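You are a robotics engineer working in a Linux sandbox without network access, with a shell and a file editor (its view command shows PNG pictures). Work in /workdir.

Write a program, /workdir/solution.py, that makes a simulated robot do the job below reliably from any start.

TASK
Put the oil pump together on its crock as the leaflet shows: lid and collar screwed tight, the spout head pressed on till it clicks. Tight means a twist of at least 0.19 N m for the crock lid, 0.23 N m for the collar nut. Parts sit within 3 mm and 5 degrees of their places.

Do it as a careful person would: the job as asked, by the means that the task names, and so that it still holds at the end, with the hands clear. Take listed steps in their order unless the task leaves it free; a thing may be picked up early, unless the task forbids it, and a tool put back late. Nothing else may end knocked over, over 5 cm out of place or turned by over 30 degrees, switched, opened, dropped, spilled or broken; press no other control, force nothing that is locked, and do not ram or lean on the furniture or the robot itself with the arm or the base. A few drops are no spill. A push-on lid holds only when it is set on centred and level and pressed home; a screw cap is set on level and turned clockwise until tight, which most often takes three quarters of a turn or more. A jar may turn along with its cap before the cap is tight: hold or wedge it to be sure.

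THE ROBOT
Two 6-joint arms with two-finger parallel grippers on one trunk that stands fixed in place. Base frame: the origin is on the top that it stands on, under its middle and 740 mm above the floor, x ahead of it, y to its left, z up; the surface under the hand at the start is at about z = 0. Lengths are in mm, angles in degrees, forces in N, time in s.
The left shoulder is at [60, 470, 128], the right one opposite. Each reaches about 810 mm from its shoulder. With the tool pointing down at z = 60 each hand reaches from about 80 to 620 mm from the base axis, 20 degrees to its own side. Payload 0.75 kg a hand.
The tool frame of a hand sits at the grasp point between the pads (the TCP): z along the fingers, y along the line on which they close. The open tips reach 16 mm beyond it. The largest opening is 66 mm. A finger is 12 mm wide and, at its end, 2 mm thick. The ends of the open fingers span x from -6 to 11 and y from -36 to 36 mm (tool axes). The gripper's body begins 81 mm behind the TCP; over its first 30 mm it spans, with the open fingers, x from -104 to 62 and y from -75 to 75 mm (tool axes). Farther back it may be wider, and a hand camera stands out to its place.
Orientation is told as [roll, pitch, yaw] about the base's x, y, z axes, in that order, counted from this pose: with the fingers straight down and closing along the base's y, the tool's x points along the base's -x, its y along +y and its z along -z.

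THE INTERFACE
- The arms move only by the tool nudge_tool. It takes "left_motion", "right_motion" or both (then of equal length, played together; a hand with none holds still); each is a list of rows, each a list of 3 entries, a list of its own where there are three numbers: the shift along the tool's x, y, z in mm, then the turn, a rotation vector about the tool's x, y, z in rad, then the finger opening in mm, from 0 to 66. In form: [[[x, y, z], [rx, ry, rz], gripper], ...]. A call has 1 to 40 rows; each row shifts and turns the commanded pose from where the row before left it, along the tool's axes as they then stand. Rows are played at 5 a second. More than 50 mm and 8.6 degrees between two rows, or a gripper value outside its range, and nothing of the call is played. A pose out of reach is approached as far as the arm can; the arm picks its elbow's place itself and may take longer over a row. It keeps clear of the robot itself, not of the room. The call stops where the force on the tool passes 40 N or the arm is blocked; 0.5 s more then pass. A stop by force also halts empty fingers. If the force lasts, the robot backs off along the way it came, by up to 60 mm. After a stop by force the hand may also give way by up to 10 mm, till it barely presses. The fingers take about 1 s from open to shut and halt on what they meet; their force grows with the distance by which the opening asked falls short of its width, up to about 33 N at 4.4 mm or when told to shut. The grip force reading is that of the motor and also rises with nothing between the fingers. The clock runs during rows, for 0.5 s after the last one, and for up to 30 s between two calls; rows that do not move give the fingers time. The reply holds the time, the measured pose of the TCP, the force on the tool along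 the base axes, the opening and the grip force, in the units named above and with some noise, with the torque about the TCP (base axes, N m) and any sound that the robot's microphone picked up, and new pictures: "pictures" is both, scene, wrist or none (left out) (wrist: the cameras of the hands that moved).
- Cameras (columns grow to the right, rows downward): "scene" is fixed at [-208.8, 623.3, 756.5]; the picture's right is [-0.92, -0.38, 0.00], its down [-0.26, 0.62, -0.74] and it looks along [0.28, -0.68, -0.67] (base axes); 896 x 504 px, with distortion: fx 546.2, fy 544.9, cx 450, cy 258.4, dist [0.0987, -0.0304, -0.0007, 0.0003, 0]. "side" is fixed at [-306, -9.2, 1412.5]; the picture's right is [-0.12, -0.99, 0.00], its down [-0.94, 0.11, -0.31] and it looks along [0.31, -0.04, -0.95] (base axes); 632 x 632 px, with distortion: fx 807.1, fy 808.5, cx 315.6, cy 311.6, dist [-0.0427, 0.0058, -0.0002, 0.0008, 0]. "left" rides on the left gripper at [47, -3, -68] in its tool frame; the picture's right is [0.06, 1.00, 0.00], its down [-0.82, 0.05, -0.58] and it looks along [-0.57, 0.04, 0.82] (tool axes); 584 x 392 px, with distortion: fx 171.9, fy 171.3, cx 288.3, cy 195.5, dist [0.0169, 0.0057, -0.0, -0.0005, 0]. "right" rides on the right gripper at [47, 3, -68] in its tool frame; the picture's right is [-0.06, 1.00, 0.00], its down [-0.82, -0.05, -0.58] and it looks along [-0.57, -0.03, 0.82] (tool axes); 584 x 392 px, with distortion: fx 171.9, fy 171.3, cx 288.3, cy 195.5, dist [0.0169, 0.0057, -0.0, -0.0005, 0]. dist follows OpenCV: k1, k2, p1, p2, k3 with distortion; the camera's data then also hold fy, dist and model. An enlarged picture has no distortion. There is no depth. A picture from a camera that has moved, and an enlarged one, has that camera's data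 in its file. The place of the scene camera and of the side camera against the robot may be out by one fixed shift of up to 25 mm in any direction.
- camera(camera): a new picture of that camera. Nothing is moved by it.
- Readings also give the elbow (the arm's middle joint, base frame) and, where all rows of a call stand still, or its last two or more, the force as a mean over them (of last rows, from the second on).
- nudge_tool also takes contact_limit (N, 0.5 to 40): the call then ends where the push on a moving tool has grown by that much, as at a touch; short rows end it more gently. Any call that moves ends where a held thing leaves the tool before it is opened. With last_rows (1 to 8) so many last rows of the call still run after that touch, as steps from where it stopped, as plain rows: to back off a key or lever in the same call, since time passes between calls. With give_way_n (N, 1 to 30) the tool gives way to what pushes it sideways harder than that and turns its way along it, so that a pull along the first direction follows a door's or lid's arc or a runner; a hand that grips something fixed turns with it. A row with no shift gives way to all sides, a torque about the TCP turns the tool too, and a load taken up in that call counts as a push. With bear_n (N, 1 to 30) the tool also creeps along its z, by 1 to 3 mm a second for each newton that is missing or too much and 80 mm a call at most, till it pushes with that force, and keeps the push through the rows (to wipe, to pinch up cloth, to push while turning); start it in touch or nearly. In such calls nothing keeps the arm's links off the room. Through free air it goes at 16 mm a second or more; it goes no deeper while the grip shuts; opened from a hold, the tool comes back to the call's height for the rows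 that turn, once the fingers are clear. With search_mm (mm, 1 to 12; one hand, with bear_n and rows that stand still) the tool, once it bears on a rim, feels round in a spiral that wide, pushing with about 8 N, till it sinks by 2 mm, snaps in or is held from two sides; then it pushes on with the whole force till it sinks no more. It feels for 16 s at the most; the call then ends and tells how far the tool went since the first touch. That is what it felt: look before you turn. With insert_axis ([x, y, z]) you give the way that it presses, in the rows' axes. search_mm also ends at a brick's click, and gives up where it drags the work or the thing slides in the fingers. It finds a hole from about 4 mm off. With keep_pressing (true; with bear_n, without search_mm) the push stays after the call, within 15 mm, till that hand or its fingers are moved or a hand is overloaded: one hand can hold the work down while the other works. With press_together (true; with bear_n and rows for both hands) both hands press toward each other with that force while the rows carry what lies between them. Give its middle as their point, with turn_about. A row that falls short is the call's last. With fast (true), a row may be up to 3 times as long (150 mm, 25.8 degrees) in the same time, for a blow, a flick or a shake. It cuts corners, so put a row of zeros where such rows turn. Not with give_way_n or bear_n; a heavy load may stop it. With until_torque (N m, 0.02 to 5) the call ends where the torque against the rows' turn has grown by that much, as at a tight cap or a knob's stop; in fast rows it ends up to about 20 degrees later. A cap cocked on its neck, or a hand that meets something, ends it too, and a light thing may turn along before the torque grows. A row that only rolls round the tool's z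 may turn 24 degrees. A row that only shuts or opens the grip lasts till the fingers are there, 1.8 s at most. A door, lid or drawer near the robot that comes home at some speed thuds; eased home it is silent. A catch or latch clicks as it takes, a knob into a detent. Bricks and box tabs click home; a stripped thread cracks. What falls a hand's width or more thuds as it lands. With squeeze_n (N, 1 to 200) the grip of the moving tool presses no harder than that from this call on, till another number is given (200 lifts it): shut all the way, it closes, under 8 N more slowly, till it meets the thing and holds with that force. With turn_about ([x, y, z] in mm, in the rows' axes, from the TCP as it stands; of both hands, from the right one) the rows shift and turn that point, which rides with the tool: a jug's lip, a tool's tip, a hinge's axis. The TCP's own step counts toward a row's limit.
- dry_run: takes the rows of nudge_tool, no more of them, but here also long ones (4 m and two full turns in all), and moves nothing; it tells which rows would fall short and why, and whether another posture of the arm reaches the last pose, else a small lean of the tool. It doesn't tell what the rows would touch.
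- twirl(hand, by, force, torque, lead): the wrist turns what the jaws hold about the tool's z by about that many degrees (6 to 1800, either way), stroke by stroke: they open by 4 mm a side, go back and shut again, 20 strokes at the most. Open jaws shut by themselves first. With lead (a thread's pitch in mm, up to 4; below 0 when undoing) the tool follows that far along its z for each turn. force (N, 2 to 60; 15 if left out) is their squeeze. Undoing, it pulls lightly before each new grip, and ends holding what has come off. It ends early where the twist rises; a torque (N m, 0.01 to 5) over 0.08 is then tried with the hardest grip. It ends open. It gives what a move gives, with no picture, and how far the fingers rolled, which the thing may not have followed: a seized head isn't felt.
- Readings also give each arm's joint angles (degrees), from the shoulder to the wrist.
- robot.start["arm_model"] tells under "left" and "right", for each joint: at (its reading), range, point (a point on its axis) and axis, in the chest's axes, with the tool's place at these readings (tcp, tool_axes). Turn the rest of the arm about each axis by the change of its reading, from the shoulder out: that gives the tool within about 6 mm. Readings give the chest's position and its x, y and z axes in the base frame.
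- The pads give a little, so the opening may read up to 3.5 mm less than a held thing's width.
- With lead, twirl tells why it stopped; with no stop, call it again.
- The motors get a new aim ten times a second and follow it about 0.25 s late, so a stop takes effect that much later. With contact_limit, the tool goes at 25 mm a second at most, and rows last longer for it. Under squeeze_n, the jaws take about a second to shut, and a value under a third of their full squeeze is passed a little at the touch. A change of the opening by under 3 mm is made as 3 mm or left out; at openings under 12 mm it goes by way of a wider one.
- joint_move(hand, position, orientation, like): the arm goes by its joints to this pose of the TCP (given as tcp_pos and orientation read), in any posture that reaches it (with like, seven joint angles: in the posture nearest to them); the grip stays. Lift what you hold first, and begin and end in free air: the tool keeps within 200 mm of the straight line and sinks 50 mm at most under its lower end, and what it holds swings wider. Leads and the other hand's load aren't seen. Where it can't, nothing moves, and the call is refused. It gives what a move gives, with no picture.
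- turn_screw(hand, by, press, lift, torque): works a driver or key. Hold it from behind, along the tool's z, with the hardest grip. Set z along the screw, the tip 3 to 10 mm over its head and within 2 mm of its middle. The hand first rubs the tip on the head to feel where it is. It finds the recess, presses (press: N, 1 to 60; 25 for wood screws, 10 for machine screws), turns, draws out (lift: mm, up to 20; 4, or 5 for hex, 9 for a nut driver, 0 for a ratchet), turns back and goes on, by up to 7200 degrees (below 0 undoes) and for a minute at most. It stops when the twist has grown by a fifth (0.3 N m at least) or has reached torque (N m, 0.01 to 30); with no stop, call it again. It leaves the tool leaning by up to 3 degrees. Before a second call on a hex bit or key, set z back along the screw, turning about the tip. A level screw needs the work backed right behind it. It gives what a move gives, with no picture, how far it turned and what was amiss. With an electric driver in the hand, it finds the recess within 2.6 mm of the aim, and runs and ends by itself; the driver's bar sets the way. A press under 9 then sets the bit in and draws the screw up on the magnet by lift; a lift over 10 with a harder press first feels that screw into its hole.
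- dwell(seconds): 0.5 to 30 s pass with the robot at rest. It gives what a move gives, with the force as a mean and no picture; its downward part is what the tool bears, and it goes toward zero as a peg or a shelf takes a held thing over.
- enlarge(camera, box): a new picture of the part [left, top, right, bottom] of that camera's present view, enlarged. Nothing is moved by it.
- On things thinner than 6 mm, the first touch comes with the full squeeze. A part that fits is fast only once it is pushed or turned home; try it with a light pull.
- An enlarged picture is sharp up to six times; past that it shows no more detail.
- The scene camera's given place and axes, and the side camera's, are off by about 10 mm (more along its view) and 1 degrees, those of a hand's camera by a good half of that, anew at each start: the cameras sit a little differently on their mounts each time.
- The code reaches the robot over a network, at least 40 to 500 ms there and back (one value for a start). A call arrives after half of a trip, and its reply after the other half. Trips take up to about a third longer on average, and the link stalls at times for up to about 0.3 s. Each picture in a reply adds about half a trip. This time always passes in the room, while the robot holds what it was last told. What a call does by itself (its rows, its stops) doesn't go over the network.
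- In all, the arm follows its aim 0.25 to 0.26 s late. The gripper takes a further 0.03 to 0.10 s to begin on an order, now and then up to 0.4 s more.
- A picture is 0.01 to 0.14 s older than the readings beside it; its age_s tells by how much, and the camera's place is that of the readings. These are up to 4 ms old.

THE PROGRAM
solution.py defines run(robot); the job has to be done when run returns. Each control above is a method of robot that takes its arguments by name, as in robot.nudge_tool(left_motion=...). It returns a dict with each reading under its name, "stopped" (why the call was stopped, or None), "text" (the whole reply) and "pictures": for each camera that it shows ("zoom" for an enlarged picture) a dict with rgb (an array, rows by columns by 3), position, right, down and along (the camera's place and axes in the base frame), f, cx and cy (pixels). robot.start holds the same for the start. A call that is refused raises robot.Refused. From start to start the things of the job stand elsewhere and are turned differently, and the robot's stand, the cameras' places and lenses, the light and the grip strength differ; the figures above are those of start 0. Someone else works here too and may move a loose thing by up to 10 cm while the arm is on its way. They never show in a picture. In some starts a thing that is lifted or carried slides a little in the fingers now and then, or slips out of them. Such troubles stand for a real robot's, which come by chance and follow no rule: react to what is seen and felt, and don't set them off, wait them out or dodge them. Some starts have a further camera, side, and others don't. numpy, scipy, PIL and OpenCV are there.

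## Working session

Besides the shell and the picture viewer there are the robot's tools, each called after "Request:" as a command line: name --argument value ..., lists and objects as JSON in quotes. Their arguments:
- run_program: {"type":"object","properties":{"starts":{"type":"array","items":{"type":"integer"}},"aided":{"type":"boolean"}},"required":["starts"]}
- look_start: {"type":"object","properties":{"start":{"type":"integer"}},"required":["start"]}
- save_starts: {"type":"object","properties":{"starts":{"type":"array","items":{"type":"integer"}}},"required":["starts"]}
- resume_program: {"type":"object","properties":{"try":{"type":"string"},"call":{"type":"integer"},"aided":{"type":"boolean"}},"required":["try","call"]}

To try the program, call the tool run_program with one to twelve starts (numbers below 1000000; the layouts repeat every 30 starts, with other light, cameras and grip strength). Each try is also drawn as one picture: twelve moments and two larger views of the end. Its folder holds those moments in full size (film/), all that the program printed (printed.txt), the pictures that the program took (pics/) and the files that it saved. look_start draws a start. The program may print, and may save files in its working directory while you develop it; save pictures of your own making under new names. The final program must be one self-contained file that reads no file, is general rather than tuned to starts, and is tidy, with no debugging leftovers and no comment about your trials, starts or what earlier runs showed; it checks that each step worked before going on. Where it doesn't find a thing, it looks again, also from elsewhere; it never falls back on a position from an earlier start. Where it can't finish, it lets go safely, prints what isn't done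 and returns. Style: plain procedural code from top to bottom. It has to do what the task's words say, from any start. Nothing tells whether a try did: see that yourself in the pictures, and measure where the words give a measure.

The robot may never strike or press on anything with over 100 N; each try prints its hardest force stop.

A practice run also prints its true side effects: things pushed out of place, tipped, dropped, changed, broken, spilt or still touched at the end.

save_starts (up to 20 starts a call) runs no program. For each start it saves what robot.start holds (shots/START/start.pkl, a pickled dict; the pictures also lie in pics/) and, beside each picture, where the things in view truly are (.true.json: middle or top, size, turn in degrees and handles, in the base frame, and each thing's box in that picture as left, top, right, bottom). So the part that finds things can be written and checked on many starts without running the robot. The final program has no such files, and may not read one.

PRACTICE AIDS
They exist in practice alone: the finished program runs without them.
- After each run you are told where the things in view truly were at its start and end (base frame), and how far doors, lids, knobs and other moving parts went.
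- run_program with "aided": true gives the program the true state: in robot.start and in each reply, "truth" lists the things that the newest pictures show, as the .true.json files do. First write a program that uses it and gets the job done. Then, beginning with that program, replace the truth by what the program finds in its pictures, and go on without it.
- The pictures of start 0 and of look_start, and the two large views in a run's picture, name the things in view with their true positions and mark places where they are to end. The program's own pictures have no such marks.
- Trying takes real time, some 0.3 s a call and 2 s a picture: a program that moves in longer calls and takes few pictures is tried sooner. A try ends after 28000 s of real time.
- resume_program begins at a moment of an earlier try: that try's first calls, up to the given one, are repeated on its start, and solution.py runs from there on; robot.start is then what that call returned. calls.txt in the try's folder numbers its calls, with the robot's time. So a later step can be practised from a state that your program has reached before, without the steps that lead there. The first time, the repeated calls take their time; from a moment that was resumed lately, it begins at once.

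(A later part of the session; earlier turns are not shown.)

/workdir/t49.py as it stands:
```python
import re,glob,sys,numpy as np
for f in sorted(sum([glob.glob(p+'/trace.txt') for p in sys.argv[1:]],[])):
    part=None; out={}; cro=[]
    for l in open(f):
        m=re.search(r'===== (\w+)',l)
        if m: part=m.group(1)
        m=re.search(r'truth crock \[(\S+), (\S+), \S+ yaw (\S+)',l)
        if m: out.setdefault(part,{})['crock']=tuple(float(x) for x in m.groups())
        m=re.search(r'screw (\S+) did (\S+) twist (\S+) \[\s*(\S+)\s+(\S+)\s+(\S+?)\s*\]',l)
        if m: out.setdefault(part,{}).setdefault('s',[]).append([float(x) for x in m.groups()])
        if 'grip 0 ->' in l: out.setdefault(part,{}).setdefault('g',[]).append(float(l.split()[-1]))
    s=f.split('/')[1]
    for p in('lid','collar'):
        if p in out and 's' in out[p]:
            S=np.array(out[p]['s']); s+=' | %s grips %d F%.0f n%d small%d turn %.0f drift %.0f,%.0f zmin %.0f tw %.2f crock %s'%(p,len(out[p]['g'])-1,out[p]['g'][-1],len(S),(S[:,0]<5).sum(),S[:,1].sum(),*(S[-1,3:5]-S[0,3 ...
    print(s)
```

Request:
run_program --starts '[185,198,211,196,213,214,216,217,218,219,220,221]' --aided true

```text
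start 185: the program ran to its end; ended at 1085 s after 621 calls; force stops 0; side effects: none; picture: runs/045_start185/film.png
truly, at the start (base frame, mm): pump barrel middle [27.0, -328.0, 68.0], turned 167.0 degrees; valve ball middle [15.0, -154.0, 9.0], turned 102.0 degrees; pump spring middle [237.0, -151.0, 26.0], turned 72.0 degrees; piston rod middle [79.0, -298.0, 56.0], turned -92.0 degrees; crock lid middle [177.0, 220.0, 31.0], turned -90.0 degrees; collar nut middle [218.0, 107.0, 17.0], turned 53.0 degrees; spout head middle [5.0, 273.0, 25.0], turned -113.0 degrees; oil pump leaflet middle [378.0, 11.0, 133.0], turned -90.0 degrees; stoneware crock middle [137.0, -20.0, 54.0], turned -90.0 degrees; blue drying board middle [117.0, 220.0, 4.0], turned -90.0 degrees; green drying board middle [130.0, -260.0, 15.0], turned -92.0 degrees
truly, at the end (base frame, mm): pump barrel middle [135.0, -22.0, 88.0], turned -134.0 degrees; valve ball middle [135.0, -22.0, 40.0], turned 107.0 degrees; pump spring middle [135.0, -21.0, 78.0], turned 77.0 degrees; piston rod middle [136.0, -21.0, 152.0], turned -86.0 degrees; crock lid middle [136.0, -21.0, 117.0], turned -55.0 degrees; collar nut middle [136.0, -21.0, 142.0], turned -105.0 degrees; spout head middle [106.0, -21.0, 202.0], turned -91.0 degrees; green drying board middle [130.0, -260.0, 15.0], turned -92.0 degrees; blue drying board middle [117.0, 220.0, 4.0], turned -90.0 degrees; napkin middle [312.0, -571.0, 16.0], its own corners [[353.0, -603.0, 1.0], [301.0, -662.0, 16.0], [208.0, -541.0, 1.0], [410.0, -445.0, 1.0]], 34% lying open; stoneware crock middle [136.0, -21.0, 54.0], turned -92.0 degrees; oil pump leaflet middle [378.0, 11.0, 133.0], turned -90.0 degrees
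Mishap: the fingers did not close on the collar.
The pump is put together.

start 198: the program ran to its end; ended at 883 s after 584 calls; force stops 0; side effects: none; picture: runs/045_start198/film.png
truly, at the start (base frame, mm): pump barrel middle [83.0, -306.0, 68.0], turned -156.0 degrees; valve ball middle [46.0, -153.0, 9.0], turned -114.0 degrees; pump spring middle [183.0, -203.0, 34.0], turned 114.0 degrees; piston rod middle [134.0, -297.0, 56.0], turned -87.0 degrees; crock lid middle [227.0, 220.0, 31.0], turned -90.0 degrees; collar nut middle [39.0, 167.0, 19.0], turned -107.0 degrees; spout head middle [231.0, 314.0, 25.0], turned -85.0 degrees; oil pump leaflet middle [441.0, -30.0, 133.0], turned -90.0 degrees; stoneware crock middle [187.0, -20.0, 54.0], turned -90.0 degrees; blue drying board middle [167.0, 220.0, 4.0], turned -90.0 degrees; green drying board middle [181.0, -254.0, 15.0], turned -87.0 degrees
truly, at the end (base frame, mm): pump barrel middle [192.0, -23.0, 88.0], turned 101.0 degrees; valve ball middle [192.0, -23.0, 40.0], turned -137.0 degrees; pump spring middle [193.0, -23.0, 78.0], turned 116.0 degrees; piston rod middle [192.0, -23.0, 152.0], turned -140.0 degrees; crock lid middle [192.0, -23.0, 117.0], turned -179.0 degrees; collar nut middle [192.0, -23.0, 142.0], turned -173.0 degrees; spout head middle [163.0, -22.0, 202.0], turned -91.0 degrees; green drying board middle [181.0, -255.0, 15.0], turned -86.0 degrees; blue drying board middle [167.0, 220.0, 4.0], turned -90.0 degrees; stoneware crock middle [192.0, -23.0, 54.0], turned -96.0 degrees; napkin middle [362.0, -571.0, 16.0], its own corners [[402.0, -603.0, 1.0], [350.0, -662.0, 16.0], [258.0, -541.0, 1.0], [460.0, -445.0, 1.0]], 34%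 lying open; oil pump leaflet middle [441.0, -30.0, 133.0], turned -90.0 degrees
The pump is put together.

start 211: the program ran to its end; ended at 885 s after 592 calls; force stops 0; side effects: none; picture: runs/045_start211/film.png
truly, at the start (base frame, mm): pump barrel middle [170.0, -296.0, 68.0], turned -62.0 degrees; valve ball middle [283.0, -202.0, 17.0], turned 152.0 degrees; pump spring middle [157.0, -171.0, 34.0], turned 83.0 degrees; piston rod middle [117.0, -290.0, 56.0], turned -90.0 degrees; crock lid middle [227.0, 220.0, 31.0], turned -90.0 degrees; collar nut middle [131.0, 85.0, 11.0], turned -100.0 degrees; spout head middle [6.0, 307.0, 17.0], turned -67.0 degrees; oil pump leaflet middle [435.0, -29.0, 133.0], turned -97.0 degrees; stoneware crock middle [187.0, -20.0, 54.0], turned -90.0 degrees; blue drying board middle [167.0, 220.0, 4.0], turned -90.0 degrees; green drying board middle [167.0, -250.0, 15.0], turned -90.0 degrees
truly, at the end (base frame, mm): pump barrel middle [187.0, -22.0, 88.0], turned -133.0 degrees; valve ball middle [187.0, -22.0, 40.0], turned 78.0 degrees; pump spring middle [187.0, -22.0, 78.0], turned 77.0 degrees; piston rod middle [188.0, -22.0, 152.0], turned -144.0 degrees; crock lid middle [188.0, -21.0, 117.0], turned -34.0 degrees; collar nut middle [188.0, -21.0, 142.0], turned 76.0 degrees; spout head middle [158.0, -21.0, 202.0], turned -90.0 degrees; green drying board middle [167.0, -250.0, 15.0], turned -90.0 degrees; blue drying board middle [167.0, 220.0, 4.0], turned -90.0 degrees; stoneware crock middle [188.0, -21.0, 54.0], turned -92.0 degrees; napkin middle [362.0, -571.0, 16.0], its own corners [[402.0, -603.0, 1.0], [350.0, -662.0, 16.0], [258.0, -541.0, 1.0], [460.0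, -445.0, 1.0]], 34% lying open; oil pump leaflet middle [435.0, -29.0, 133.0], turned -97.0 degrees
The pump is put together.

start 196: the program ran to its end; ended at 938 s after 623 calls; force stops 0; side effects: none; picture: runs/045_start196/film.png
truly, at the start (base frame, mm): pump barrel middle [29.0, -265.0, 60.0], turned -122.0 degrees; valve ball middle [83.0, -194.0, 17.0], turned -30.0 degrees; pump spring middle [232.0, -205.0, 34.0], turned -90.0 degrees; piston rod middle [117.0, -290.0, 56.0], turned -90.0 degrees; crock lid middle [224.0, 181.0, 31.0], turned -147.0 degrees; collar nut middle [28.0, 219.0, 17.0], turned -100.0 degrees; spout head middle [245.0, 348.0, 18.0], turned 144.0 degrees; oil pump leaflet middle [430.0, 46.0, 133.0], turned -86.0 degrees; stoneware crock middle [187.0, -20.0, 54.0], turned -90.0 degrees; green drying board middle [167.0, -250.0, 15.0], turned -90.0 degrees; blue drying board middle [167.0, 220.0, 4.0], turned -90.0 degrees
truly, at the end (base frame, mm): pump barrel middle [188.0, -22.0, 88.0], turned 120.0 degrees; valve ball middle [188.0, -22.0, 40.0], turned -49.0 degrees; pump spring middle [188.0, -22.0, 78.0], turned -90.0 degrees; piston rod middle [188.0, -22.0, 152.0], turned -55.0 degrees; crock lid middle [189.0, -22.0, 117.0], turned -82.0 degrees; collar nut middle [189.0, -22.0, 142.0], turned 37.0 degrees; spout head middle [158.0, -22.0, 202.0], turned -91.0 degrees; green drying board middle [166.0, -251.0, 15.0], turned -90.0 degrees; blue drying board middle [167.0, 220.0, 4.0], turned -90.0 degrees; stoneware crock middle [189.0, -22.0, 54.0], turned -92.0 degrees; napkin middle [362.0, -571.0, 16.0], its own corners [[402.0, -603.0, 1.0], [350.0, -662.0, 16.0], [258.0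, -541.0, 1.0], [460.0, -445.0, 1.0]], 34% lying open; oil pump leaflet middle [430.0, 46.0, 133.0], turned -86.0 degrees
The pump is put together.

start 213: the program ran to its end; ended at 1019 s after 587 calls; force stops 0; side effects: none; picture: runs/045_start213/film.png
truly, at the start (base frame, mm): pump barrel middle [49.0, -223.0, 68.0], turned 72.0 degrees; valve ball middle [117.0, -205.0, 17.0], turned -90.0 degrees; pump spring middle [266.0, -180.0, 34.0], turned 40.0 degrees; piston rod middle [117.0, -290.0, 56.0], turned -90.0 degrees; crock lid middle [225.0, 186.0, 31.0], turned -170.0 degrees; collar nut middle [104.0, 88.0, 11.0], turned -90.0 degrees; spout head middle [4.0, 277.0, 17.0], turned -120.0 degrees; oil pump leaflet middle [439.0, 56.0, 133.0], turned -98.0 degrees; stoneware crock middle [187.0, -20.0, 54.0], turned -90.0 degrees; green drying board middle [167.0, -250.0, 15.0], turned -90.0 degrees; blue drying board middle [167.0, 220.0, 4.0], turned -90.0 degrees
truly, at the end (base frame, mm): pump barrel middle [188.0, -23.0, 88.0], turned 142.0 degrees; valve ball middle [188.0, -23.0, 40.0], turned -61.0 degrees; pump spring middle [188.0, -24.0, 78.0], turned 52.0 degrees; piston rod middle [189.0, -23.0, 152.0], turned -134.0 degrees; crock lid middle [188.0, -22.0, 117.0], turned 88.0 degrees; collar nut middle [188.0, -22.0, 142.0], turned -13.0 degrees; spout head middle [159.0, -22.0, 201.0], turned -91.0 degrees; green drying board middle [167.0, -251.0, 15.0], turned -90.0 degrees; blue drying board middle [167.0, 220.0, 4.0], turned -90.0 degrees; stoneware crock middle [188.0, -22.0, 54.0], turned -94.0 degrees; napkin middle [362.0, -571.0, 16.0], its own corners [[403.0, -603.0, 1.0], [351.0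, -662.0, 16.0], [258.0, -541.0, 1.0], [460.0, -445.0, 1.0]], 34% lying open; oil pump leaflet middle [439.0, 56.0, 133.0], turned -98.0 degrees
The pump is put together.

start 214: the program ran to its end; ended at 1088 s after 727 calls; force stops 1, the hardest at 40 N; side effects: none; picture: runs/045_start214/film.png
truly, at the start (base frame, mm): pump barrel middle [221.0, -374.0, 60.0], turned -91.0 degrees; valve ball middle [156.0, -167.0, 17.0], turned 74.0 degrees; pump spring middle [13.0, -139.0, 12.0], turned -99.0 degrees; piston rod middle [105.0, -264.0, 56.0], turned -93.0 degrees; crock lid middle [242.0, 137.0, 31.0], turned 15.0 degrees; collar nut middle [112.0, 138.0, 19.0], turned 173.0 degrees; spout head middle [153.0, 302.0, 25.0], turned 80.0 degrees; oil pump leaflet middle [443.0, -5.0, 133.0], turned -95.0 degrees; stoneware crock middle [187.0, -20.0, 54.0], turned -90.0 degrees; green drying board middle [157.0, -227.0, 15.0], turned -93.0 degrees; blue drying board middle [171.0, 229.0, 4.0], turned -93.0 degrees; napkin middle [362.0, -571.0, 16.0], its own corners [[402.0, -603.0, 1.0], [350.0, -662.0, 16.0], [258.0, -541.0, 1.0], [460.0, -445.0, 1.0]], 34% lying open
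truly, at the end (base frame, mm): pump barrel middle [189.0, -23.0, 88.0], turned -154.0 degrees; valve ball middle [189.0, -23.0, 40.0], turned -70.0 degrees; pump spring middle [189.0, -24.0, 78.0], turned -3.0 degrees; piston rod middle [190.0, -23.0, 152.0], turned -160.0 degrees; crock lid middle [189.0, -22.0, 117.0], turned -71.0 degrees; collar nut middle [189.0, -22.0, 142.0], turned -22.0 degrees; spout head middle [160.0, -23.0, 201.0], turned -89.0 degrees; blue drying board middle [171.0, 229.0, 4.0], turned -93.0 degrees; green drying board middle [157.0, -227.0, 15.0], turned -93.0 degrees; stoneware crock middle [189.0, -22.0, 54.0], turned -92.0 degrees; napkin middle [362.0, -571.0, 16.0], its own corners [[402.0, -603.0, 1.0], [350.0, -662.0, 16.0], [258.0, -541.0, 1.0], [460.0, -445.0, 1.0]], 34% lying open; oil pump leaflet middle [443.0, -5.0, 133.0], turned -95.0 degrees
Mishap: the collar slipped out of the fingers.
Mishap: the collar is no longer where it was.
Mishap: something is in the way of the fingers at the collar.
Mishap: the spout is no longer where it was.
The pump is put together.

start 216: the program ran to its end; ended at 884 s after 618 calls; force stops 0; side effects: none; picture: runs/045_start216/film.png
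truly, at the start (base frame, mm): pump barrel middle [-23.0, -339.0, 15.0], turned -84.0 degrees; valve ball middle [136.0, -155.0, 9.0], turned -104.0 degrees; pump spring middle [63.0, -150.0, 11.0], turned 7.0 degrees; piston rod middle [115.0, -307.0, 56.0], turned -84.0 degrees; crock lid middle [175.0, 123.0, 30.0], turned 108.0 degrees; collar nut middle [82.0, 238.0, 19.0], turned -81.0 degrees; spout head middle [228.0, 364.0, 17.0], turned 72.0 degrees; oil pump leaflet middle [436.0, -57.0, 133.0], turned -89.0 degrees; stoneware crock middle [187.0, -20.0, 54.0], turned -90.0 degrees; blue drying board middle [125.0, 227.0, 4.0], turned -86.0 degrees; green drying board middle [160.0, -262.0, 15.0], turned -84.0 degrees
truly, at the end (base frame, mm): pump barrel middle [190.0, -21.0, 88.0], turned -159.0 degrees; valve ball middle [190.0, -21.0, 40.0], turned -5.0 degrees; pump spring middle [190.0, -21.0, 78.0], turned -95.0 degrees; piston rod middle [190.0, -21.0, 152.0], turned -37.0 degrees; crock lid middle [189.0, -21.0, 117.0], turned 165.0 degrees; collar nut middle [189.0, -21.0, 142.0], turned -2.0 degrees; spout head middle [160.0, -20.0, 201.0], turned -91.0 degrees; green drying board middle [160.0, -262.0, 15.0], turned -84.0 degrees; blue drying board middle [125.0, 227.0, 4.0], turned -86.0 degrees; stoneware crock middle [189.0, -21.0, 54.0], turned -92.0 degrees; napkin middle [362.0, -571.0, 16.0], its own corners [[402.0, -603.0, 1.0], [350.0, -662.0, 16.0], [258.0, -541.0, 1.0], [460.0, -445.0, 1.0]], 34% lying open; oil pump leaflet middle [436.0, -57.0, 133.0], turned -89.0 degrees
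The pump is put together.

start 217: the program ran to its end; ended at 967 s after 691 calls; force stops 0; side effects: none; picture: runs/045_start217/film.png
truly, at the start (base frame, mm): pump barrel middle [16.0, -235.0, 60.0], turned -55.0 degrees; valve ball middle [274.0, -203.0, 17.0], turned 100.0 degrees; pump spring middle [115.0, -166.0, 34.0], turned 117.0 degrees; piston rod middle [117.0, -290.0, 56.0], turned -90.0 degrees; crock lid middle [227.0, 220.0, 31.0], turned -90.0 degrees; collar nut middle [266.0, 129.0, 19.0], turned 86.0 degrees; spout head middle [98.0, 245.0, 25.0], turned 25.0 degrees; oil pump leaflet middle [439.0, -57.0, 133.0], turned -98.0 degrees; stoneware crock middle [187.0, -20.0, 54.0], turned -90.0 degrees; blue drying board middle [167.0, 220.0, 4.0], turned -90.0 degrees; green drying board middle [167.0, -250.0, 15.0], turned -90.0 degrees
truly, at the end (base frame, mm): pump barrel middle [186.0, -20.0, 88.0], turned 173.0 degrees; valve ball middle [186.0, -20.0, 40.0], turned 37.0 degrees; pump spring middle [186.0, -19.0, 78.0], turned 113.0 degrees; piston rod middle [187.0, -21.0, 152.0], turned -147.0 degrees; crock lid middle [187.0, -21.0, 117.0], turned -35.0 degrees; collar nut middle [187.0, -21.0, 142.0], turned 135.0 degrees; spout head middle [157.0, -21.0, 202.0], turned -89.0 degrees; green drying board middle [162.0, -254.0, 15.0], turned -90.0 degrees; blue drying board middle [167.0, 220.0, 4.0], turned -90.0 degrees; stoneware crock middle [187.0, -21.0, 54.0], turned -91.0 degrees; napkin middle [362.0, -571.0, 16.0], its own corners [[402.0, -603.0, 1.0], [350.0, -662.0, 16.0], [258.0, -541.0, 1.0], [460.0, -445.0, 1.0]], 34% lying open; oil pump leaflet middle [439.0, -57.0, 133.0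], turned -98.0 degrees
Mishap: the left hand does not come to rest where it should.
The spout caught on its way in; aiming again.
The pump is put together.

start 218: the program ran to its end; ended at 1015 s after 609 calls; force stops 0; side effects: none; picture: runs/045_start218/film.png
truly, at the start (base frame, mm): pump barrel middle [41.0, -262.0, 68.0], turned -77.0 degrees; valve ball middle [295.0, -167.0, 9.0], turned 56.0 degrees; pump spring middle [63.0, -170.0, 34.0], turned 14.0 degrees; piston rod middle [102.0, -279.0, 56.0], turned -76.0 degrees; crock lid middle [71.0, 154.0, 31.0], turned 17.0 degrees; collar nut middle [218.0, 97.0, 11.0], turned 64.0 degrees; spout head middle [108.0, 321.0, 25.0], turned -126.0 degrees; oil pump leaflet middle [423.0, -46.0, 133.0], turned -90.0 degrees; stoneware crock middle [187.0, -20.0, 54.0], turned -90.0 degrees; green drying board middle [141.0, -228.0, 15.0], turned -76.0 degrees; blue drying board middle [121.0, 217.0, 4.0], turned -81.0 degrees
truly, at the end (base frame, mm): pump barrel middle [191.0, -23.0, 88.0], turned -10.0 degrees; valve ball middle [191.0, -23.0, 40.0], turned 67.0 degrees; pump spring middle [191.0, -23.0, 78.0], turned -3.0 degrees; piston rod middle [192.0, -23.0, 152.0], turned -30.0 degrees; crock lid middle [192.0, -22.0, 117.0], turned 100.0 degrees; collar nut middle [192.0, -22.0, 142.0], turned -122.0 degrees; spout head middle [162.0, -23.0, 201.0], turned -89.0 degrees; green drying board middle [140.0, -230.0, 15.0], turned -76.0 degrees; blue drying board middle [121.0, 217.0, 4.0], turned -81.0 degrees; napkin middle [362.0, -571.0, 16.0], its own corners [[402.0, -603.0, 1.0], [350.0, -662.0, 16.0], [258.0, -541.0, 1.0], [460.0, -445.0, 1.0]],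 34% lying open; stoneware crock middle [192.0, -22.0, 54.0], turned -95.0 degrees; oil pump leaflet middle [423.0, -46.0, 133.0], turned -90.0 degrees
The pump is put together.

start 219: the program ran to its end; ended at 911 s after 615 calls; force stops 0; side effects: none; picture: runs/045_start219/film.png
truly, at the start (base frame, mm): pump barrel middle [255.0, -213.0, 68.0], turned 39.0 degrees; valve ball middle [145.0, -172.0, 17.0], turned -61.0 degrees; pump spring middle [16.0, -203.0, 11.0], turned 98.0 degrees; piston rod middle [137.0, -302.0, 56.0], turned -77.0 degrees; crock lid middle [224.0, 198.0, 31.0], turned 125.0 degrees; collar nut middle [108.0, 164.0, 19.0], turned 77.0 degrees; spout head middle [18.0, 287.0, 17.0], turned -26.0 degrees; oil pump leaflet middle [443.0, -24.0, 133.0], turned -92.0 degrees; stoneware crock middle [187.0, -20.0, 54.0], turned -90.0 degrees; blue drying board middle [167.0, 220.0, 4.0], turned -90.0 degrees; green drying board middle [177.0, -252.0, 15.0], turned -77.0 degrees
truly, at the end (base frame, mm): pump barrel middle [189.0, -23.0, 88.0], turned 138.0 degrees; valve ball middle [189.0, -23.0, 40.0], turned -104.0 degrees; pump spring middle [188.0, -22.0, 78.0], turned 123.0 degrees; piston rod middle [189.0, -22.0, 152.0], turned -20.0 degrees; crock lid middle [189.0, -22.0, 117.0], turned 27.0 degrees; collar nut middle [189.0, -22.0, 142.0], turned 147.0 degrees; spout head middle [159.0, -22.0, 202.0], turned -91.0 degrees; green drying board middle [177.0, -252.0, 15.0], turned -77.0 degrees; blue drying board middle [167.0, 220.0, 4.0], turned -90.0 degrees; napkin middle [362.0, -571.0, 16.0], its own corners [[403.0, -603.0, 1.0], [351.0, -662.0, 16.0], [258.0, -541.0, 1.0],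 [460.0, -445.0, 1.0]], 34% lying open; stoneware crock middle [189.0, -22.0, 54.0], turned -93.0 degrees; oil pump leaflet middle [443.0, -24.0, 133.0], turned -92.0 degrees
Mishap: the lid is no longer where it was.
The pump is put together.

start 220: the program ran to its end; ended at 1152 s after 649 calls; force stops 0; side effects: none; picture: runs/045_start220/film.png
truly, at the start (base frame, mm): pump barrel middle [72.0, -252.0, 68.0], turned 87.0 degrees; valve ball middle [64.0, -151.0, 9.0], turned -53.0 degrees; pump spring middle [134.0, -184.0, 34.0], turned 83.0 degrees; piston rod middle [116.0, -304.0, 56.0], turned -90.0 degrees; crock lid middle [227.0, 219.0, 31.0], turned -93.0 degrees; collar nut middle [127.0, 114.0, 17.0], turned -99.0 degrees; spout head middle [76.0, 257.0, 25.0], turned -59.0 degrees; oil pump leaflet middle [439.0, 37.0, 133.0], turned -86.0 degrees; stoneware crock middle [187.0, -20.0, 54.0], turned -90.0 degrees; blue drying board middle [167.0, 222.0, 4.0], turned -93.0 degrees; green drying board middle [166.0, -264.0, 15.0], turned -90.0 degrees
truly, at the end (base frame, mm): pump barrel middle [194.0, -22.0, 88.0], turned 154.0 degrees; valve ball middle [194.0, -22.0, 40.0], turned 17.0 degrees; pump spring middle [194.0, -23.0, 78.0], turned 81.0 degrees; piston rod middle [194.0, -23.0, 152.0], turned -1.0 degrees; crock lid middle [193.0, -23.0, 117.0], turned -61.0 degrees; collar nut middle [193.0, -23.0, 142.0], turned -4.0 degrees; spout head middle [164.0, -22.0, 202.0], turned -91.0 degrees; green drying board middle [166.0, -264.0, 15.0], turned -90.0 degrees; blue drying board middle [167.0, 222.0, 4.0], turned -93.0 degrees; stoneware crock middle [193.0, -23.0, 54.0], turned -98.0 degrees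; napkin middle [362.0, -571.0, 16.0], its own corners [[403.0, -603.0, 1.0], [351.0, -662.0, 16.0], [258.0, -541.0, 1.0], [460.0, -445.0, 1.0]], 34% lying open; oil pump leaflet middle [439.0, 37.0, 133.0], turned -86.0 degrees
Mishap: the lid is no longer where it was.
Mishap: the rod slipped out of the fingers.
The pump is put together.

start 221: the program ran to its end; ended at 1036 s after 629 calls; force stops 0; side effects: none; picture: runs/045_start221/film.png
truly, at the start (base frame, mm): pump barrel middle [191.0, -258.0, 68.0], turned -168.0 degrees; valve ball middle [266.0, -203.0, 17.0], turned 84.0 degrees; pump spring middle [141.0, -202.0, 34.0], turned -82.0 degrees; piston rod middle [103.0, -294.0, 56.0], turned -89.0 degrees; crock lid middle [236.0, 152.0, 31.0], turned -20.0 degrees; collar nut middle [58.0, 136.0, 19.0], turned 64.0 degrees; spout head middle [182.0, 288.0, 25.0], turned -155.0 degrees; oil pump leaflet middle [436.0, 68.0, 133.0], turned -88.0 degrees; stoneware crock middle [187.0, -20.0, 54.0], turned -90.0 degrees; blue drying board middle [169.0, 215.0, 4.0], turned -86.0 degrees; green drying board middle [152.0, -253.0, 15.0], turned -89.0 degrees
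truly, at the end (base frame, mm): pump barrel middle [190.0, -21.0, 88.0], turned -63.0 degrees; valve ball middle [190.0, -21.0, 40.0], turned 95.0 degrees; pump spring middle [190.0, -20.0, 78.0], turned -93.0 degrees; piston rod middle [190.0, -22.0, 152.0], turned -38.0 degrees; crock lid middle [190.0, -22.0, 117.0], turned -99.0 degrees; collar nut middle [190.0, -22.0, 142.0], turned 149.0 degrees; spout head middle [161.0, -21.0, 202.0], turned -92.0 degrees; green drying board middle [152.0, -253.0, 15.0], turned -89.0 degrees; blue drying board middle [168.0, 215.0, 4.0], turned -86.0 degrees; oil pump leaflet middle [436.0, 68.0, 133.0], turned -88.0 degrees; stoneware crock middle [190.0, -22.0, 54.0], turned -94.0 degrees; napkin middle [362.0, -571.0, 16.0], its own corners [[402.0, -603.0, 1.0], [350.0, -662.0, 16.0], [258.0, -541.0, 1.0], [460.0, -445.0, 1.0]], 34% lying open
The spout caught on its way in; aiming again.
The pump is put together.
```

```bash
cd /workdir && python t49.py 'runs/045_*'; grep -n "screw\|EXC\|grip \|truth crock\|truth collar\|=====\|on_stack" runs/045_start185/trace.txt | cut -c1-170 | grep -v '!!' | awk '/===== collar/{p=1} /===== spout/{p=0} p' | head -90
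```

```text
045_start185 | lid grips 3 F33 n21 small7 turn 733 drift -1,1 zmin 130 tw 0.40 crock (136.0, -21.0, -91.0) | collar grips 5 F33 n22 small4 turn 918 drift 0,-0 zmin 152 tw 0.40 crock (136.0, -21.0, -92.0)
045_start196 | lid grips 3 F33 n18 small4 turn 715 drift -1,-1 zmin 132 tw 0.34 crock (187.0, -21.0, -91.0) | collar grips 5 F33 n29 small10 turn 915 drift 3,0 zmin 149 tw 0.37 crock (189.0, -22.0, -92.0)
045_start198 | lid grips 3 F26 n21 small7 turn 724 drift 5,-2 zmin 132 tw 0.38 crock (192.0, -22.0, -95.0) | collar grips 4 F27 n22 small4 turn 927 drift 2,-1 zmin 154 tw 0.42 crock (192.0, -23.0, -96.0)
045_start211 | lid grips 3 F33 n19 small5 turn 718 drift 2,0 zmin 132 tw 0.40 crock (188.0, -21.0, -91.0) | collar grips 4 F33 n21 small3 turn 910 drift 0,1 zmin 152 tw 0.39 crock (188.0, -22.0, -92.0)
045_start213 | lid grips 3 F33 n23 small9 turn 735 drift 2,-2 zmin 131 tw 0.38 crock (188.0, -22.0, -93.0) | collar grips 4 F33 n22 small4 turn 912 drift 2,-0 zmin 152 tw 0.39 crock (188.0, -22.0, -94.0)
045_start214 | lid grips 3 F33 n17 small3 turn 711 drift 2,0 zmin 131 tw 0.35 crock (189.0, -21.0, -92.0) | collar grips 5 F33 n26 small8 turn 927 drift 2,-0 zmin 153 tw 0.42 crock (189.0, -22.0, -92.0)
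045_start216 | lid grips 3 F33 n19 small5 turn 720 drift 2,1 zmin 131 tw 0.36 crock (188.0, -20.0, -91.0) | collar grips 4 F33 n28 small9 turn 924 drift 1,-0 zmin 151 tw 0.50 crock (189.0, -21.0, -92.0)
045_start217 | lid grips 3 F26 n20 small6 turn 717 drift -0,0 zmin 131 tw 0.40 crock (187.0, -20.0, -91.0) | collar grips 4 F26 n26 small8 turn 927 drift 1,-0 zmin 151 tw 0.41 crock (187.0, -21.0, -91.0)
045_start218 | lid grips 3 F28 n17 small3 turn 718 drift 6,-1 zmin 131 tw 0.39 crock (191.0, -21.0, -95.0) | collar grips 4 F28 n24 small6 turn 931 drift 1,-0 zmin 153 tw 0.41 crock (192.0, -22.0, -95.0)
045_start219 | lid grips 3 F24 n20 small6 turn 728 drift 1,-1 zmin 133 tw 0.35 crock (188.0, -21.0, -92.0) | collar grips 4 F25 n21 small3 turn 911 drift 1,-0 zmin 154 tw 0.39 crock (189.0, -22.0, -93.0)
045_start220 | lid grips 3 F33 n21 small7 turn 729 drift 7,-2 zmin 132 tw 0.38 crock (193.0, -23.0, -97.0) | collar grips 4 F33 n23 small5 turn 916 drift -0,-1 zmin 152 tw 0.40 crock (193.0, -23.0, -98.0)
045_start221 | lid grips 3 F24 n21 small7 turn 714 drift 2,-2 zmin 132 tw 0.36 crock (189.0, -21.0, -92.0) | collar grips 4 F24 n26 small8 turn 925 drift 3,-1 zmin 152 tw 0.37 crock (190.0, -22.0, -94.0)
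455:[401] ===== collar
482:[421]   grip 0 -> 0.0 23.5
483:[421]   EXC Mishap('the fingers did not close on the collar')
484:[421]   truth collar [190.0, 57.0, 11.0] yaw 43.0 tilt 0 [0.0, 23.0] {}
485:[421]   truth crock [136.0, -21.0, 54.0] yaw -91.0 tilt 0 [0.0, 108.0] {}
486:[422]   grip 16.0 -> 16.0 0.1
489:[423] ===== collar
531:[449]   grip 0 -> 48.6 32.5
542:[493]   grip 66.0 -> 65.6 0.1
556:[500]   on_stack collar True [ 0.9  1.   0.  -0.2  0.8  7.5]
557:[500]   truth collar [136.0, -21.0, 150.0] yaw 84.0 tilt 0 [139.0, 161.0] {}
561:[514]   grip 0 -> 50.0 32.7
562:[515]   screw 52.0 did 51.5 twist 0.09 [144.2 -21.9 160.6] F [-0.1  0.2  5.4] Tq [-0.05, 0.15, 0.09]
563:[516]   screw 52.0 did 52.1 twist 0.03 [143.2 -21.2 158.2] F [-2.   9.5  3. ] Tq [-0.38, 0.02, 0.03]
564:[517]   screw 52.0 did 52.2 twist 0.08 [144.2 -20.7 157.5] F [ 0.  -3.6 17.8] Tq [0.31, 0.24, 0.08]
565:[518]   screw 52.0 did 51.7 twist 0.06 [145.3 -21.1 156.9] F [-1.8 10.4  1.3] Tq [-0.19, 0.26, 0.06]
567:[520]   grip 66 -> 65.6 0.1
572:[526]   grip 0 -> 48.6 32.6
573:[527]   screw 52.0 did 51.7 twist 0.17 [145.4 -21.3 159.6] F [ 2.  -5.5 12.2] Tq [0.7, 0.57, 0.14]
574:[528]   screw 52.0 did 51.8 twist 0.05 [145.1 -22.  159. ] F [-2.1 11.4  5.5] Tq [-0.25, 0.18, 0.04]
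575:[529]   screw 52.0 did 52.0 twist 0.09 [144.6 -22.5 158.1] F [-0.2 -4.6 13.6] Tq [0.36, 0.33, 0.08]
576:[530]   screw 52.0 did 51.6 twist 0.11 [143.7 -22.2 156.9] F [-0.1  2.7 12.3] Tq [0.19, 0.38, 0.09]
577:[531]   screw 52.0 did 52.2 twist 0.09 [143.6 -21.7 155.5] F [ 1.  -9.1 15.7] Tq [0.54, 0.28, 0.08]
578:[532]   screw 52.0 did 52.2 twist 0.09 [143.9 -21.3 154.9] F [-2.4 14.7  4.3] Tq [-0.54, 0.16, 0.08]
580:[534]   grip 66 -> 65.6 0.1
585:[545]   grip 0 -> 50.0 33.3
586:[546]   screw 52.0 did 51.7 twist 0.06 [144.1 -21.8 156.3] F [ 0.5 -2.9  7.8] Tq [0.59, 0.25, 0.06]
587:[547]   screw 52.0 did 51.9 twist 0.04 [144.2 -21.7 155.6] F [ 1.3 -8.7 14.1] Tq [0.66, 0.15, 0.04]
588:[548]   screw 52.0 did 51.9 twist 0.06 [144.4 -21.6 154.5] F [-0.8  5.   9.5] Tq [-0.17, 0.05, 0.06]
589:[549]   screw 52.0 did 52.1 twist 0.06 [144.4 -21.7 153.1] F [-1.   6.7  9.7] Tq [-0.06, 0.17, 0.05]
590:[550]   screw 52.0 did 52.2 twist 0.04 [144.3 -22.2 152.2] F [-2.   9.2  5.7] Tq [-0.05, 0.07, 0.04]
592:[552]   grip 66 -> 66.0 0.0
597:[562]   grip 0 -> 48.6 33.0
598:[563]   screw 52.0 did 51.7 twist 0.10 [144.9 -21.3 153. ] F [ 0.9 -2.7 11.6] Tq [0.57, 0.34, 0.09]
599:[564]   screw 52.0 did 52.0 twist 0.06 [145.1 -22.1 152.4] F [-0.4  1.  10.1] Tq [0.19, 0.08, 0.06]
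601:[565]   screw 52.0 did 33.0 twist -0.24 [144.7 -22.5 151.9] F [-0.1 -3.1  1.3] Tq [-0.12, 0.26, -0.25]
602:[566]   screw 4.0 did 0.4 twist 0.34 [144.4 -22.4 151.9] F [-0.6 -9.9 13.8] Tq [0.63, -0.16, 0.35]
603:[567]   screw 1.0 did 0.6 twist 0.35 [144.4 -22.4 151.9] F [ 0.1 -7.6 13.4] Tq [0.55, 0.07, 0.35]
604:[568]   screw 1.0 did 0.9 twist 0.39 [144.4 -22.4 151.9] F [ 0.3 -7.7 14.6] Tq [0.56, 0.06, 0.39]
605:[569]   screw 1.0 did 0.9 twist 0.40 [144.4 -22.4 151.9] F [-0.3 -7.2 14.4] Tq [0.57, 0.08, 0.4]
607:[571]   grip 66 -> 65.6 0.0
621:[574]   on_stack collar True [ 0.6  1.3 -0.  -0.3  0.7  0.1]
622:[574]   truth collar [136.0, -21.0, 142.0] yaw -105.0 tilt 0 [131.0, 154.0] {}
623:[574]   truth collar [136.0, -21.0, 142.0] yaw -105.0 tilt 0 [131.0, 154.0] {}
624:[574]   truth crock [136.0, -21.0, 54.0] yaw -92.0 tilt 0 [0.0, 108.0] {}
```

```bash
cd /workdir && awk '/===== collar/{p=1} p' runs/045_start214/trace.txt | grep -v "(fit)" | cut -c1-200 | head -130
```

```text
[376] ===== collar
[379]   fit crock+lid+barrel+rod [-0.  -0.  -0.   3.9 -8.3  0.8] 0.81 at [183.8 -25.8 105.8]
[381]   fit collar [ 0.  -0.   0.   0.7  0.4  0. ] 0.95 at [109.1 134.    8.2]
[381]   score collar 1 1.05 [109.  134.3   9.3] tilt 1 sunk 1.0
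[381]   score collar 1 1.08 [109.2 132.    7.6] tilt 4 sunk 2.1
[381]   score collar 1 0.70 [109.  133.8  31.6] tilt 176 sunk 0.5
[381]   score collar 1 0.72 [108.  140.7  67. ] tilt 168 sunk 32.0
[382] plan collar left price 9.3 straight depth 8 lean 0 tilt 4 13 66.0 [ 81.2   7.2 122.9  -1.5  46.6  -6.3] 1.9s
[384]   fit collar [ 0.   0.  -0.   0.7  0.1  0. ] 0.91 at [109.9 132.1   7.6]
[384]   score collar 1 0.86 [109.8 130.6   7.9] tilt 8 sunk 3.6
[384]   score collar 1 0.87 [109.8 130.6   7.9] tilt 8 sunk 3.6
[384]   score collar 1 0.63 [109.5 139.3  36.1] tilt 169 sunk 1.2
[384]   score collar 1 0.80 [109.4 142.7  46.5] tilt 153 sunk 7.0
[386]   settle 2 [ -5.9  -0.5 -18.6] -> [-0.2  1.1 -0.3 -1.   0.5 -5.5]
[392]   glide True 68->37 now 37.8 lag [ 1.8  1.1  0.2  0.1 -0.3  1. ] lat 1.4 Fz [4, 4, 4, 5, 3, 5]
[395]   glide True 37->29 now 28.5 lag [-1.3 -1.7 -0.2] lat 3.3 Fz [4, -1, 2]
[395]   settle 0 [ 0.5 -0.4  0.2] -> [ 0.4  0.3  0.2  0.5 -0.4  0.2]
[396]   grip 0 -> 49.6 32.9
[400]   glide True 29->53 now 52.9 lag [ 1.8  0.6 -0.3  0.3] lat 1.1 Fz [-7, -8, -8, -8]
[401]    !! stopped in row 8 (left hand): the held thing left the tool; the commanded pose is now the measured one stopped in row 8 (left hand): the held thing left the tool; the commanded pose is now
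[401]   EXC Mishap('the collar slipped out of the fingers')
[401]   truth collar [331.0, 127.0, 11.0] yaw -14.0 tilt 180 [0.0, 23.0] {}
[401]   truth crock [189.0, -21.0, 54.0] yaw -92.0 tilt 0 [0.0, 108.0] {}
[402]   grip 16.0 -> 16.0 0.1
[403]   lift_off 35 from 228.6 by 32.6
[403] KEPT w_collar_403
[403] ===== collar
[409]   score collar 3 0.25 [-73.8 183.5   8.3] tilt 22 sunk 0.9
[409]   score collar 3 0.27 [-70.5 234.8   9.3] tilt 23 sunk 0.5
[409]   score collar 3 0.29 [-63.  171.5  25.6] tilt 151 sunk 6.2
[409]   score collar 3 0.23 [-50.4  81.1  34.7] tilt 156 sunk 3.8
[409]   score collar 3 0.61 [169.4 297.3  23.5] tilt 80 sunk 9.1
[409]   score collar 3 0.50 [ 35.9 161.3  16.8] tilt 95 sunk 18.1
[411]   fit collar [-0.   0.   0.  -2.5  0.9  0. ] 0.51 at [166.9 298.3  23.5]
[411]   score collar 1 0.33 [167.1 299.   33.4] tilt 82 sunk 0.6
[411]   score collar 1 0.34 [167.1 299.8  40. ] tilt 83 sunk 7.2
[411]   fit collar [ 0.  -0.   0.  -2.4  1.3  0. ] 0.55 at [168.7 320.7  27.2]
[411]   score collar 1 0.34 [168.  321.8  37.5] tilt 98 sunk 1.3
[411]   score collar 1 0.35 [168.  322.5  42.6] tilt 98 sunk 6.7
[413]   fit collar [-0.  -0.   0.  -0.2 -0.3 -0. ] 0.71 at [ 35.7 161.   16.8]
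[413]   fit collar [-0.1 -2.3 -0.   0.1  0.3  1.3] 0.73 at [ 35.7 161.3  17.7]
[413]   score collar 1 0.92 [ 35.7 161.3  17.7] tilt 92 sunk 16.4
[413]   fit collar [-0.2 -2.3  0.  -0.1  0.4  2.6] 0.73 at [ 35.8 161.6  19. ]
[413]   score collar 1 0.91 [ 35.8 161.6  19. ] tilt 92 sunk 15.1
[413]   score collar 1 0.75 [ 58.2 160.   17.5] tilt 88 sunk 15.5
[413]   score collar 1 0.75 [ 58.2 159.9  17.2] tilt 88 sunk 15.8
[414] plan collar left price 26.5 straight depth 11 lean 84 tilt 8 14 66.0 [  86.2    4.8  126.5    8.7   50.7 -101.6] 1.6s
[416]   fit collar [ 0.   0.   0.  -5.2 -0.4  0. ] 0.26 at [ 30.7 161.3  19. ]
[416]   score collar 1 0.12 [ 32.4 161.9  23. ] tilt 95 sunk 12.1
[416]   fit collar [  1.7  27.2   0.  -19.5   4.5  -2.7] 0.64 at [ 17.8 166.   21.4]
[416]   score collar 1 0.67 [ 17.8 166.   21.4] tilt 119 sunk 11.6
[416]   score collar 1 0.12 [ 53.6 157.2  21.4] tilt 86 sunk 11.5
[416]   score collar 1 0.13 [ 62.9 159.2  33.4] tilt 92 sunk 0.5
[417]   fit collar [ 0.   0.   0.   0.5  8.5 -0. ] 0.70 at [ 18.2 174.5  21.4]
[417]   score collar 1 0.68 [ 16.7 175.9  18.6] tilt 119 sunk 14.5
[417]   score collar 1 0.67 [ 17.3 170.3  20.2] tilt 119 sunk 12.8
[417]   fit collar [-0.   0.  -0.   0.3  5.8 -0. ] 0.76 at [ 37.6 170.6  10.3]
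[417]   score collar 1 0.76 [ 36.1 171.    7.7] tilt 61 sunk 14.1
[417]   score collar 1 0.76 [ 36.8 168.6   9.2] tilt 61 sunk 12.6
[417]   EXC Mishap('the collar is no longer where it was')
[417]   truth collar [331.0, 127.0, 11.0] yaw -14.0 tilt 180 [0.0, 23.0] {}
[417]   truth crock [189.0, -21.0, 54.0] yaw -92.0 tilt 0 [0.0, 108.0] {}
[418]   grip 66 -> 65.5 0.0
[419]   lift_off 35 from 81.6 by 26.2
[419] KEPT w_collar_419
[419] ===== collar
[425]   score collar 3 0.30 [-80.3 266.5  -1. ] tilt 15 sunk 7.7
[425]   score collar 3 0.31 [-57.5  76.3   6.5] tilt 7 sunk 3.4
[425]   score collar 3 0.25 [-73.2  92.8  25.7] tilt 159 sunk 4.2
[425]   score collar 3 0.34 [-66.2 233.7  21. ] tilt 158 sunk 9.3
[425]   score collar 3 0.59 [174.1 298.8  22.4] tilt 85 sunk 10.5
[425]   score collar 3 0.40 [ 44.3 305.8  10.5] tilt 87 sunk 21.5
[427]   fit collar [-0.   0.   0.   1.5  3.4  0. ] 0.55 at [175.5 302.2  22.4]
[427]   fit collar [-7.9  0.5  0.3 -2.6  0.7 15.1] 0.61 at [173.  302.9  39. ]
[427]   score collar 1 0.61 [173.  302.9  39. ] tilt 93 sunk 4.8
[427]   fit collar [-9.2  0.6  0.1 -2.7  3.6 12.5] 0.74 at [171.4 302.4  36.6]
[427]   score collar 1 0.73 [171.4 302.4  36.6] tilt 94 sunk 1.9
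[427]   score collar 1 0.49 [172.6 325.5  50.4] tilt 90 sunk 17.4
[427]   score collar 1 0.37 [167.6 322.9  34.5] tilt 94 sunk 0.1
[428]   fit collar [ 0.  -0.   0.  -4.3  0.3  0. ] 0.81 at [167.  302.6  36.6]
[428]   score collar 1 0.72 [167.2 303.2  44.4] tilt 94 sunk 9.7
[428]   score collar 1 0.67 [167.4 304.5  57.8] tilt 93 sunk 23.3
[428]   fit collar [ 0.  -0.  -0.  -0.1  0.   0. ] 0.86 at [172.7 324.8  35.1]
[428]   score collar 1 0.78 [173.1 324.8  35.6] tilt 86 sunk 2.6
[428]   score collar 1 0.77 [172.5 325.5  44.7] tilt 86 sunk 11.7
[430]   fit collar [ 0.  -0.   0.  -1.1  0.8 -0. ] 0.29 at [-58.6  77.    6.5]
[430]   score collar 1 0.24 [-57.8  75.9   1.9] tilt 10 sunk 2.5
[430]   score collar 1 0.24 [-56.4  77.7   1.4] tilt 14 sunk 4.8
[430]   score collar 1 0.22 [-63.5  72.5  26.9] tilt 172 sunk 1.0
[430]   score collar 1 0.21 [-63.6  65.4  12.8] tilt 178 sunk 10.4
[432]   fit collar [-0.   0.  -0.  -7.1 -3.6 -0. ] 0.28 at [-73.3 230.1  21. ]
[432]   score collar 1 0.24 [-73.7 230.   19.3] tilt 158 sunk 10.9
[432]   score collar 1 0.23 [-70.7 230.3  17.1] tilt 142 sunk 16.1
[432]   score collar 1 0.22 [-68.1 227.   -6.9] tilt 24 sunk 16.8
[432]   score collar 1 0.23 [-73.1 224.5 -15.2] tilt 20 sunk 23.7
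[470]   fit collar [-0.  -0.   0.   0.9  0.2  0.1] 0.90 at [329.8 119.5  22.6]
[470]   score collar 1 1.06 [329.3 119.9  27.2] tilt 180 sunk 4.6
[470]   score collar 1 1.06 [329.3 119.9  27.2] tilt 180 sunk 4.6
[470]   score collar 1 0.79 [329.9 119.3  -9.6] tilt 3 sunk 11.0
[470]   score collar 1 0.79 [329.8 119.2  -9.6] tilt 3 sunk 11.0
[471] plan collar left price 75.3 lying depth 8 lean 132 tilt 48 13 66.0 [ 71.4  23.2 116.7 -71.7  48.6 127.2] 3.9s
[473] plan collar right price 85.4 lying depth 11 lean 144 tilt 36 14 66.0 [ 73.4  50.4  57.8 -33.4  46.7  57. ] 0.7s
[475]   fit collar [ 0.  -0.   0.  -4.7  1.6 -0.3] 0.84 at [324.6 121.6  26.9]
[475]   fit collar [ 0.1 -0.3  0.   4.4  0.1 -2.4] 0.87 at [329.  121.6  24.5]
[475]   score collar 1 0.93 [329.  121.6  24.5] tilt 180 sunk 1.8
[475]   score collar 1 0.93 [329.  121.6  24.5] tilt 180 sunk 1.8
[475]   score collar 1 0.40 [333.3 122.3   3.7] tilt 2 sunk 3.0
[475]   score collar 1 0.59 [345.7 118.9  -4.4] tilt 4 sunk 6.1
[477]   settle 2 [ -5.   -1.2 -20.9] -> [-0.3  0.4  0.   1.1  1.6 -2.3]
[483]   glide True 44->23 now 24.4 lag [-0.4 -0.4 -0.5 -0.3  1.   0.8] lat 2.3 Fz [2, 3, 3, 2, 4, 4]
[487]   glide False 23->18 now 19.9 lag [0.3 2.5 4.5] lat 2.8 Fz [3, 7, 11, 0]
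[487]   EXC Mishap('something is in the way of the fingers at the collar')
[487]   truth collar [331.0, 127.0, 11.0] yaw -14.0 tilt 180 [0.0, 23.0] {}
[487]   truth crock [189.0, -21.0, 54.0] yaw -92.0 tilt 0 [0.0, 108.0] {}
[488]   grip 66 -> 65.5 0.1
[489]   lift_off 35 from 19.9 by 28.4
[489] KEPT w_collar_489
[489] ===== collar
[491]   fit crock+lid+barrel+rod [-0.  -0.   0.  -0.2 -0.1  0.7] 0.81 at [183.5 -25.9 105.7]
[493]   fit collar [-0.  -0.  -0.   0.4 -1.6  0.1] 0.92 at [329.3 120.   24.6]
[493]   score collar 1 1.05 [329.1 120.3  27.2] tilt 180 sunk 4.5
[493]   score collar 1 1.05 [329.1 120.3  27.2] tilt 180 sunk 4.5
[493]   score collar 1 0.76 [329.9 119.8  -8.7] tilt 4 sunk 10.3
[493]   score collar 1 0.77 [329.7 119.7  -8.6] tilt 4 sunk 10.2
[494] plan collar left price 82.1 lying depth 11 lean 132 tilt 48 14 66.0 [  63.3   14.9  131.6 -110.7   25.6  137.4] 4.3s
[496] plan collar right price 84.2 lying depth 11 lean 144 tilt 36 14 66.0 [ 73.4  50.5  57.5 -33.2  46.9  56.8] 0.8s
[498]   fit collar [ 0.   0.  -0.  -3.2  3.3 -0.5] 0.90 at [326.  123.6  26.7]
[498]   score collar 1 0.87 [328.3 122.5  25.5] tilt 180 sunk 2.9
[498]   score collar 1 0.85 [329.  122.1  25.2] tilt 180 sunk 2.6
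[498]   score collar 1 0.51 [332.5 120.2   1.8] tilt 1 sunk 1.3
```

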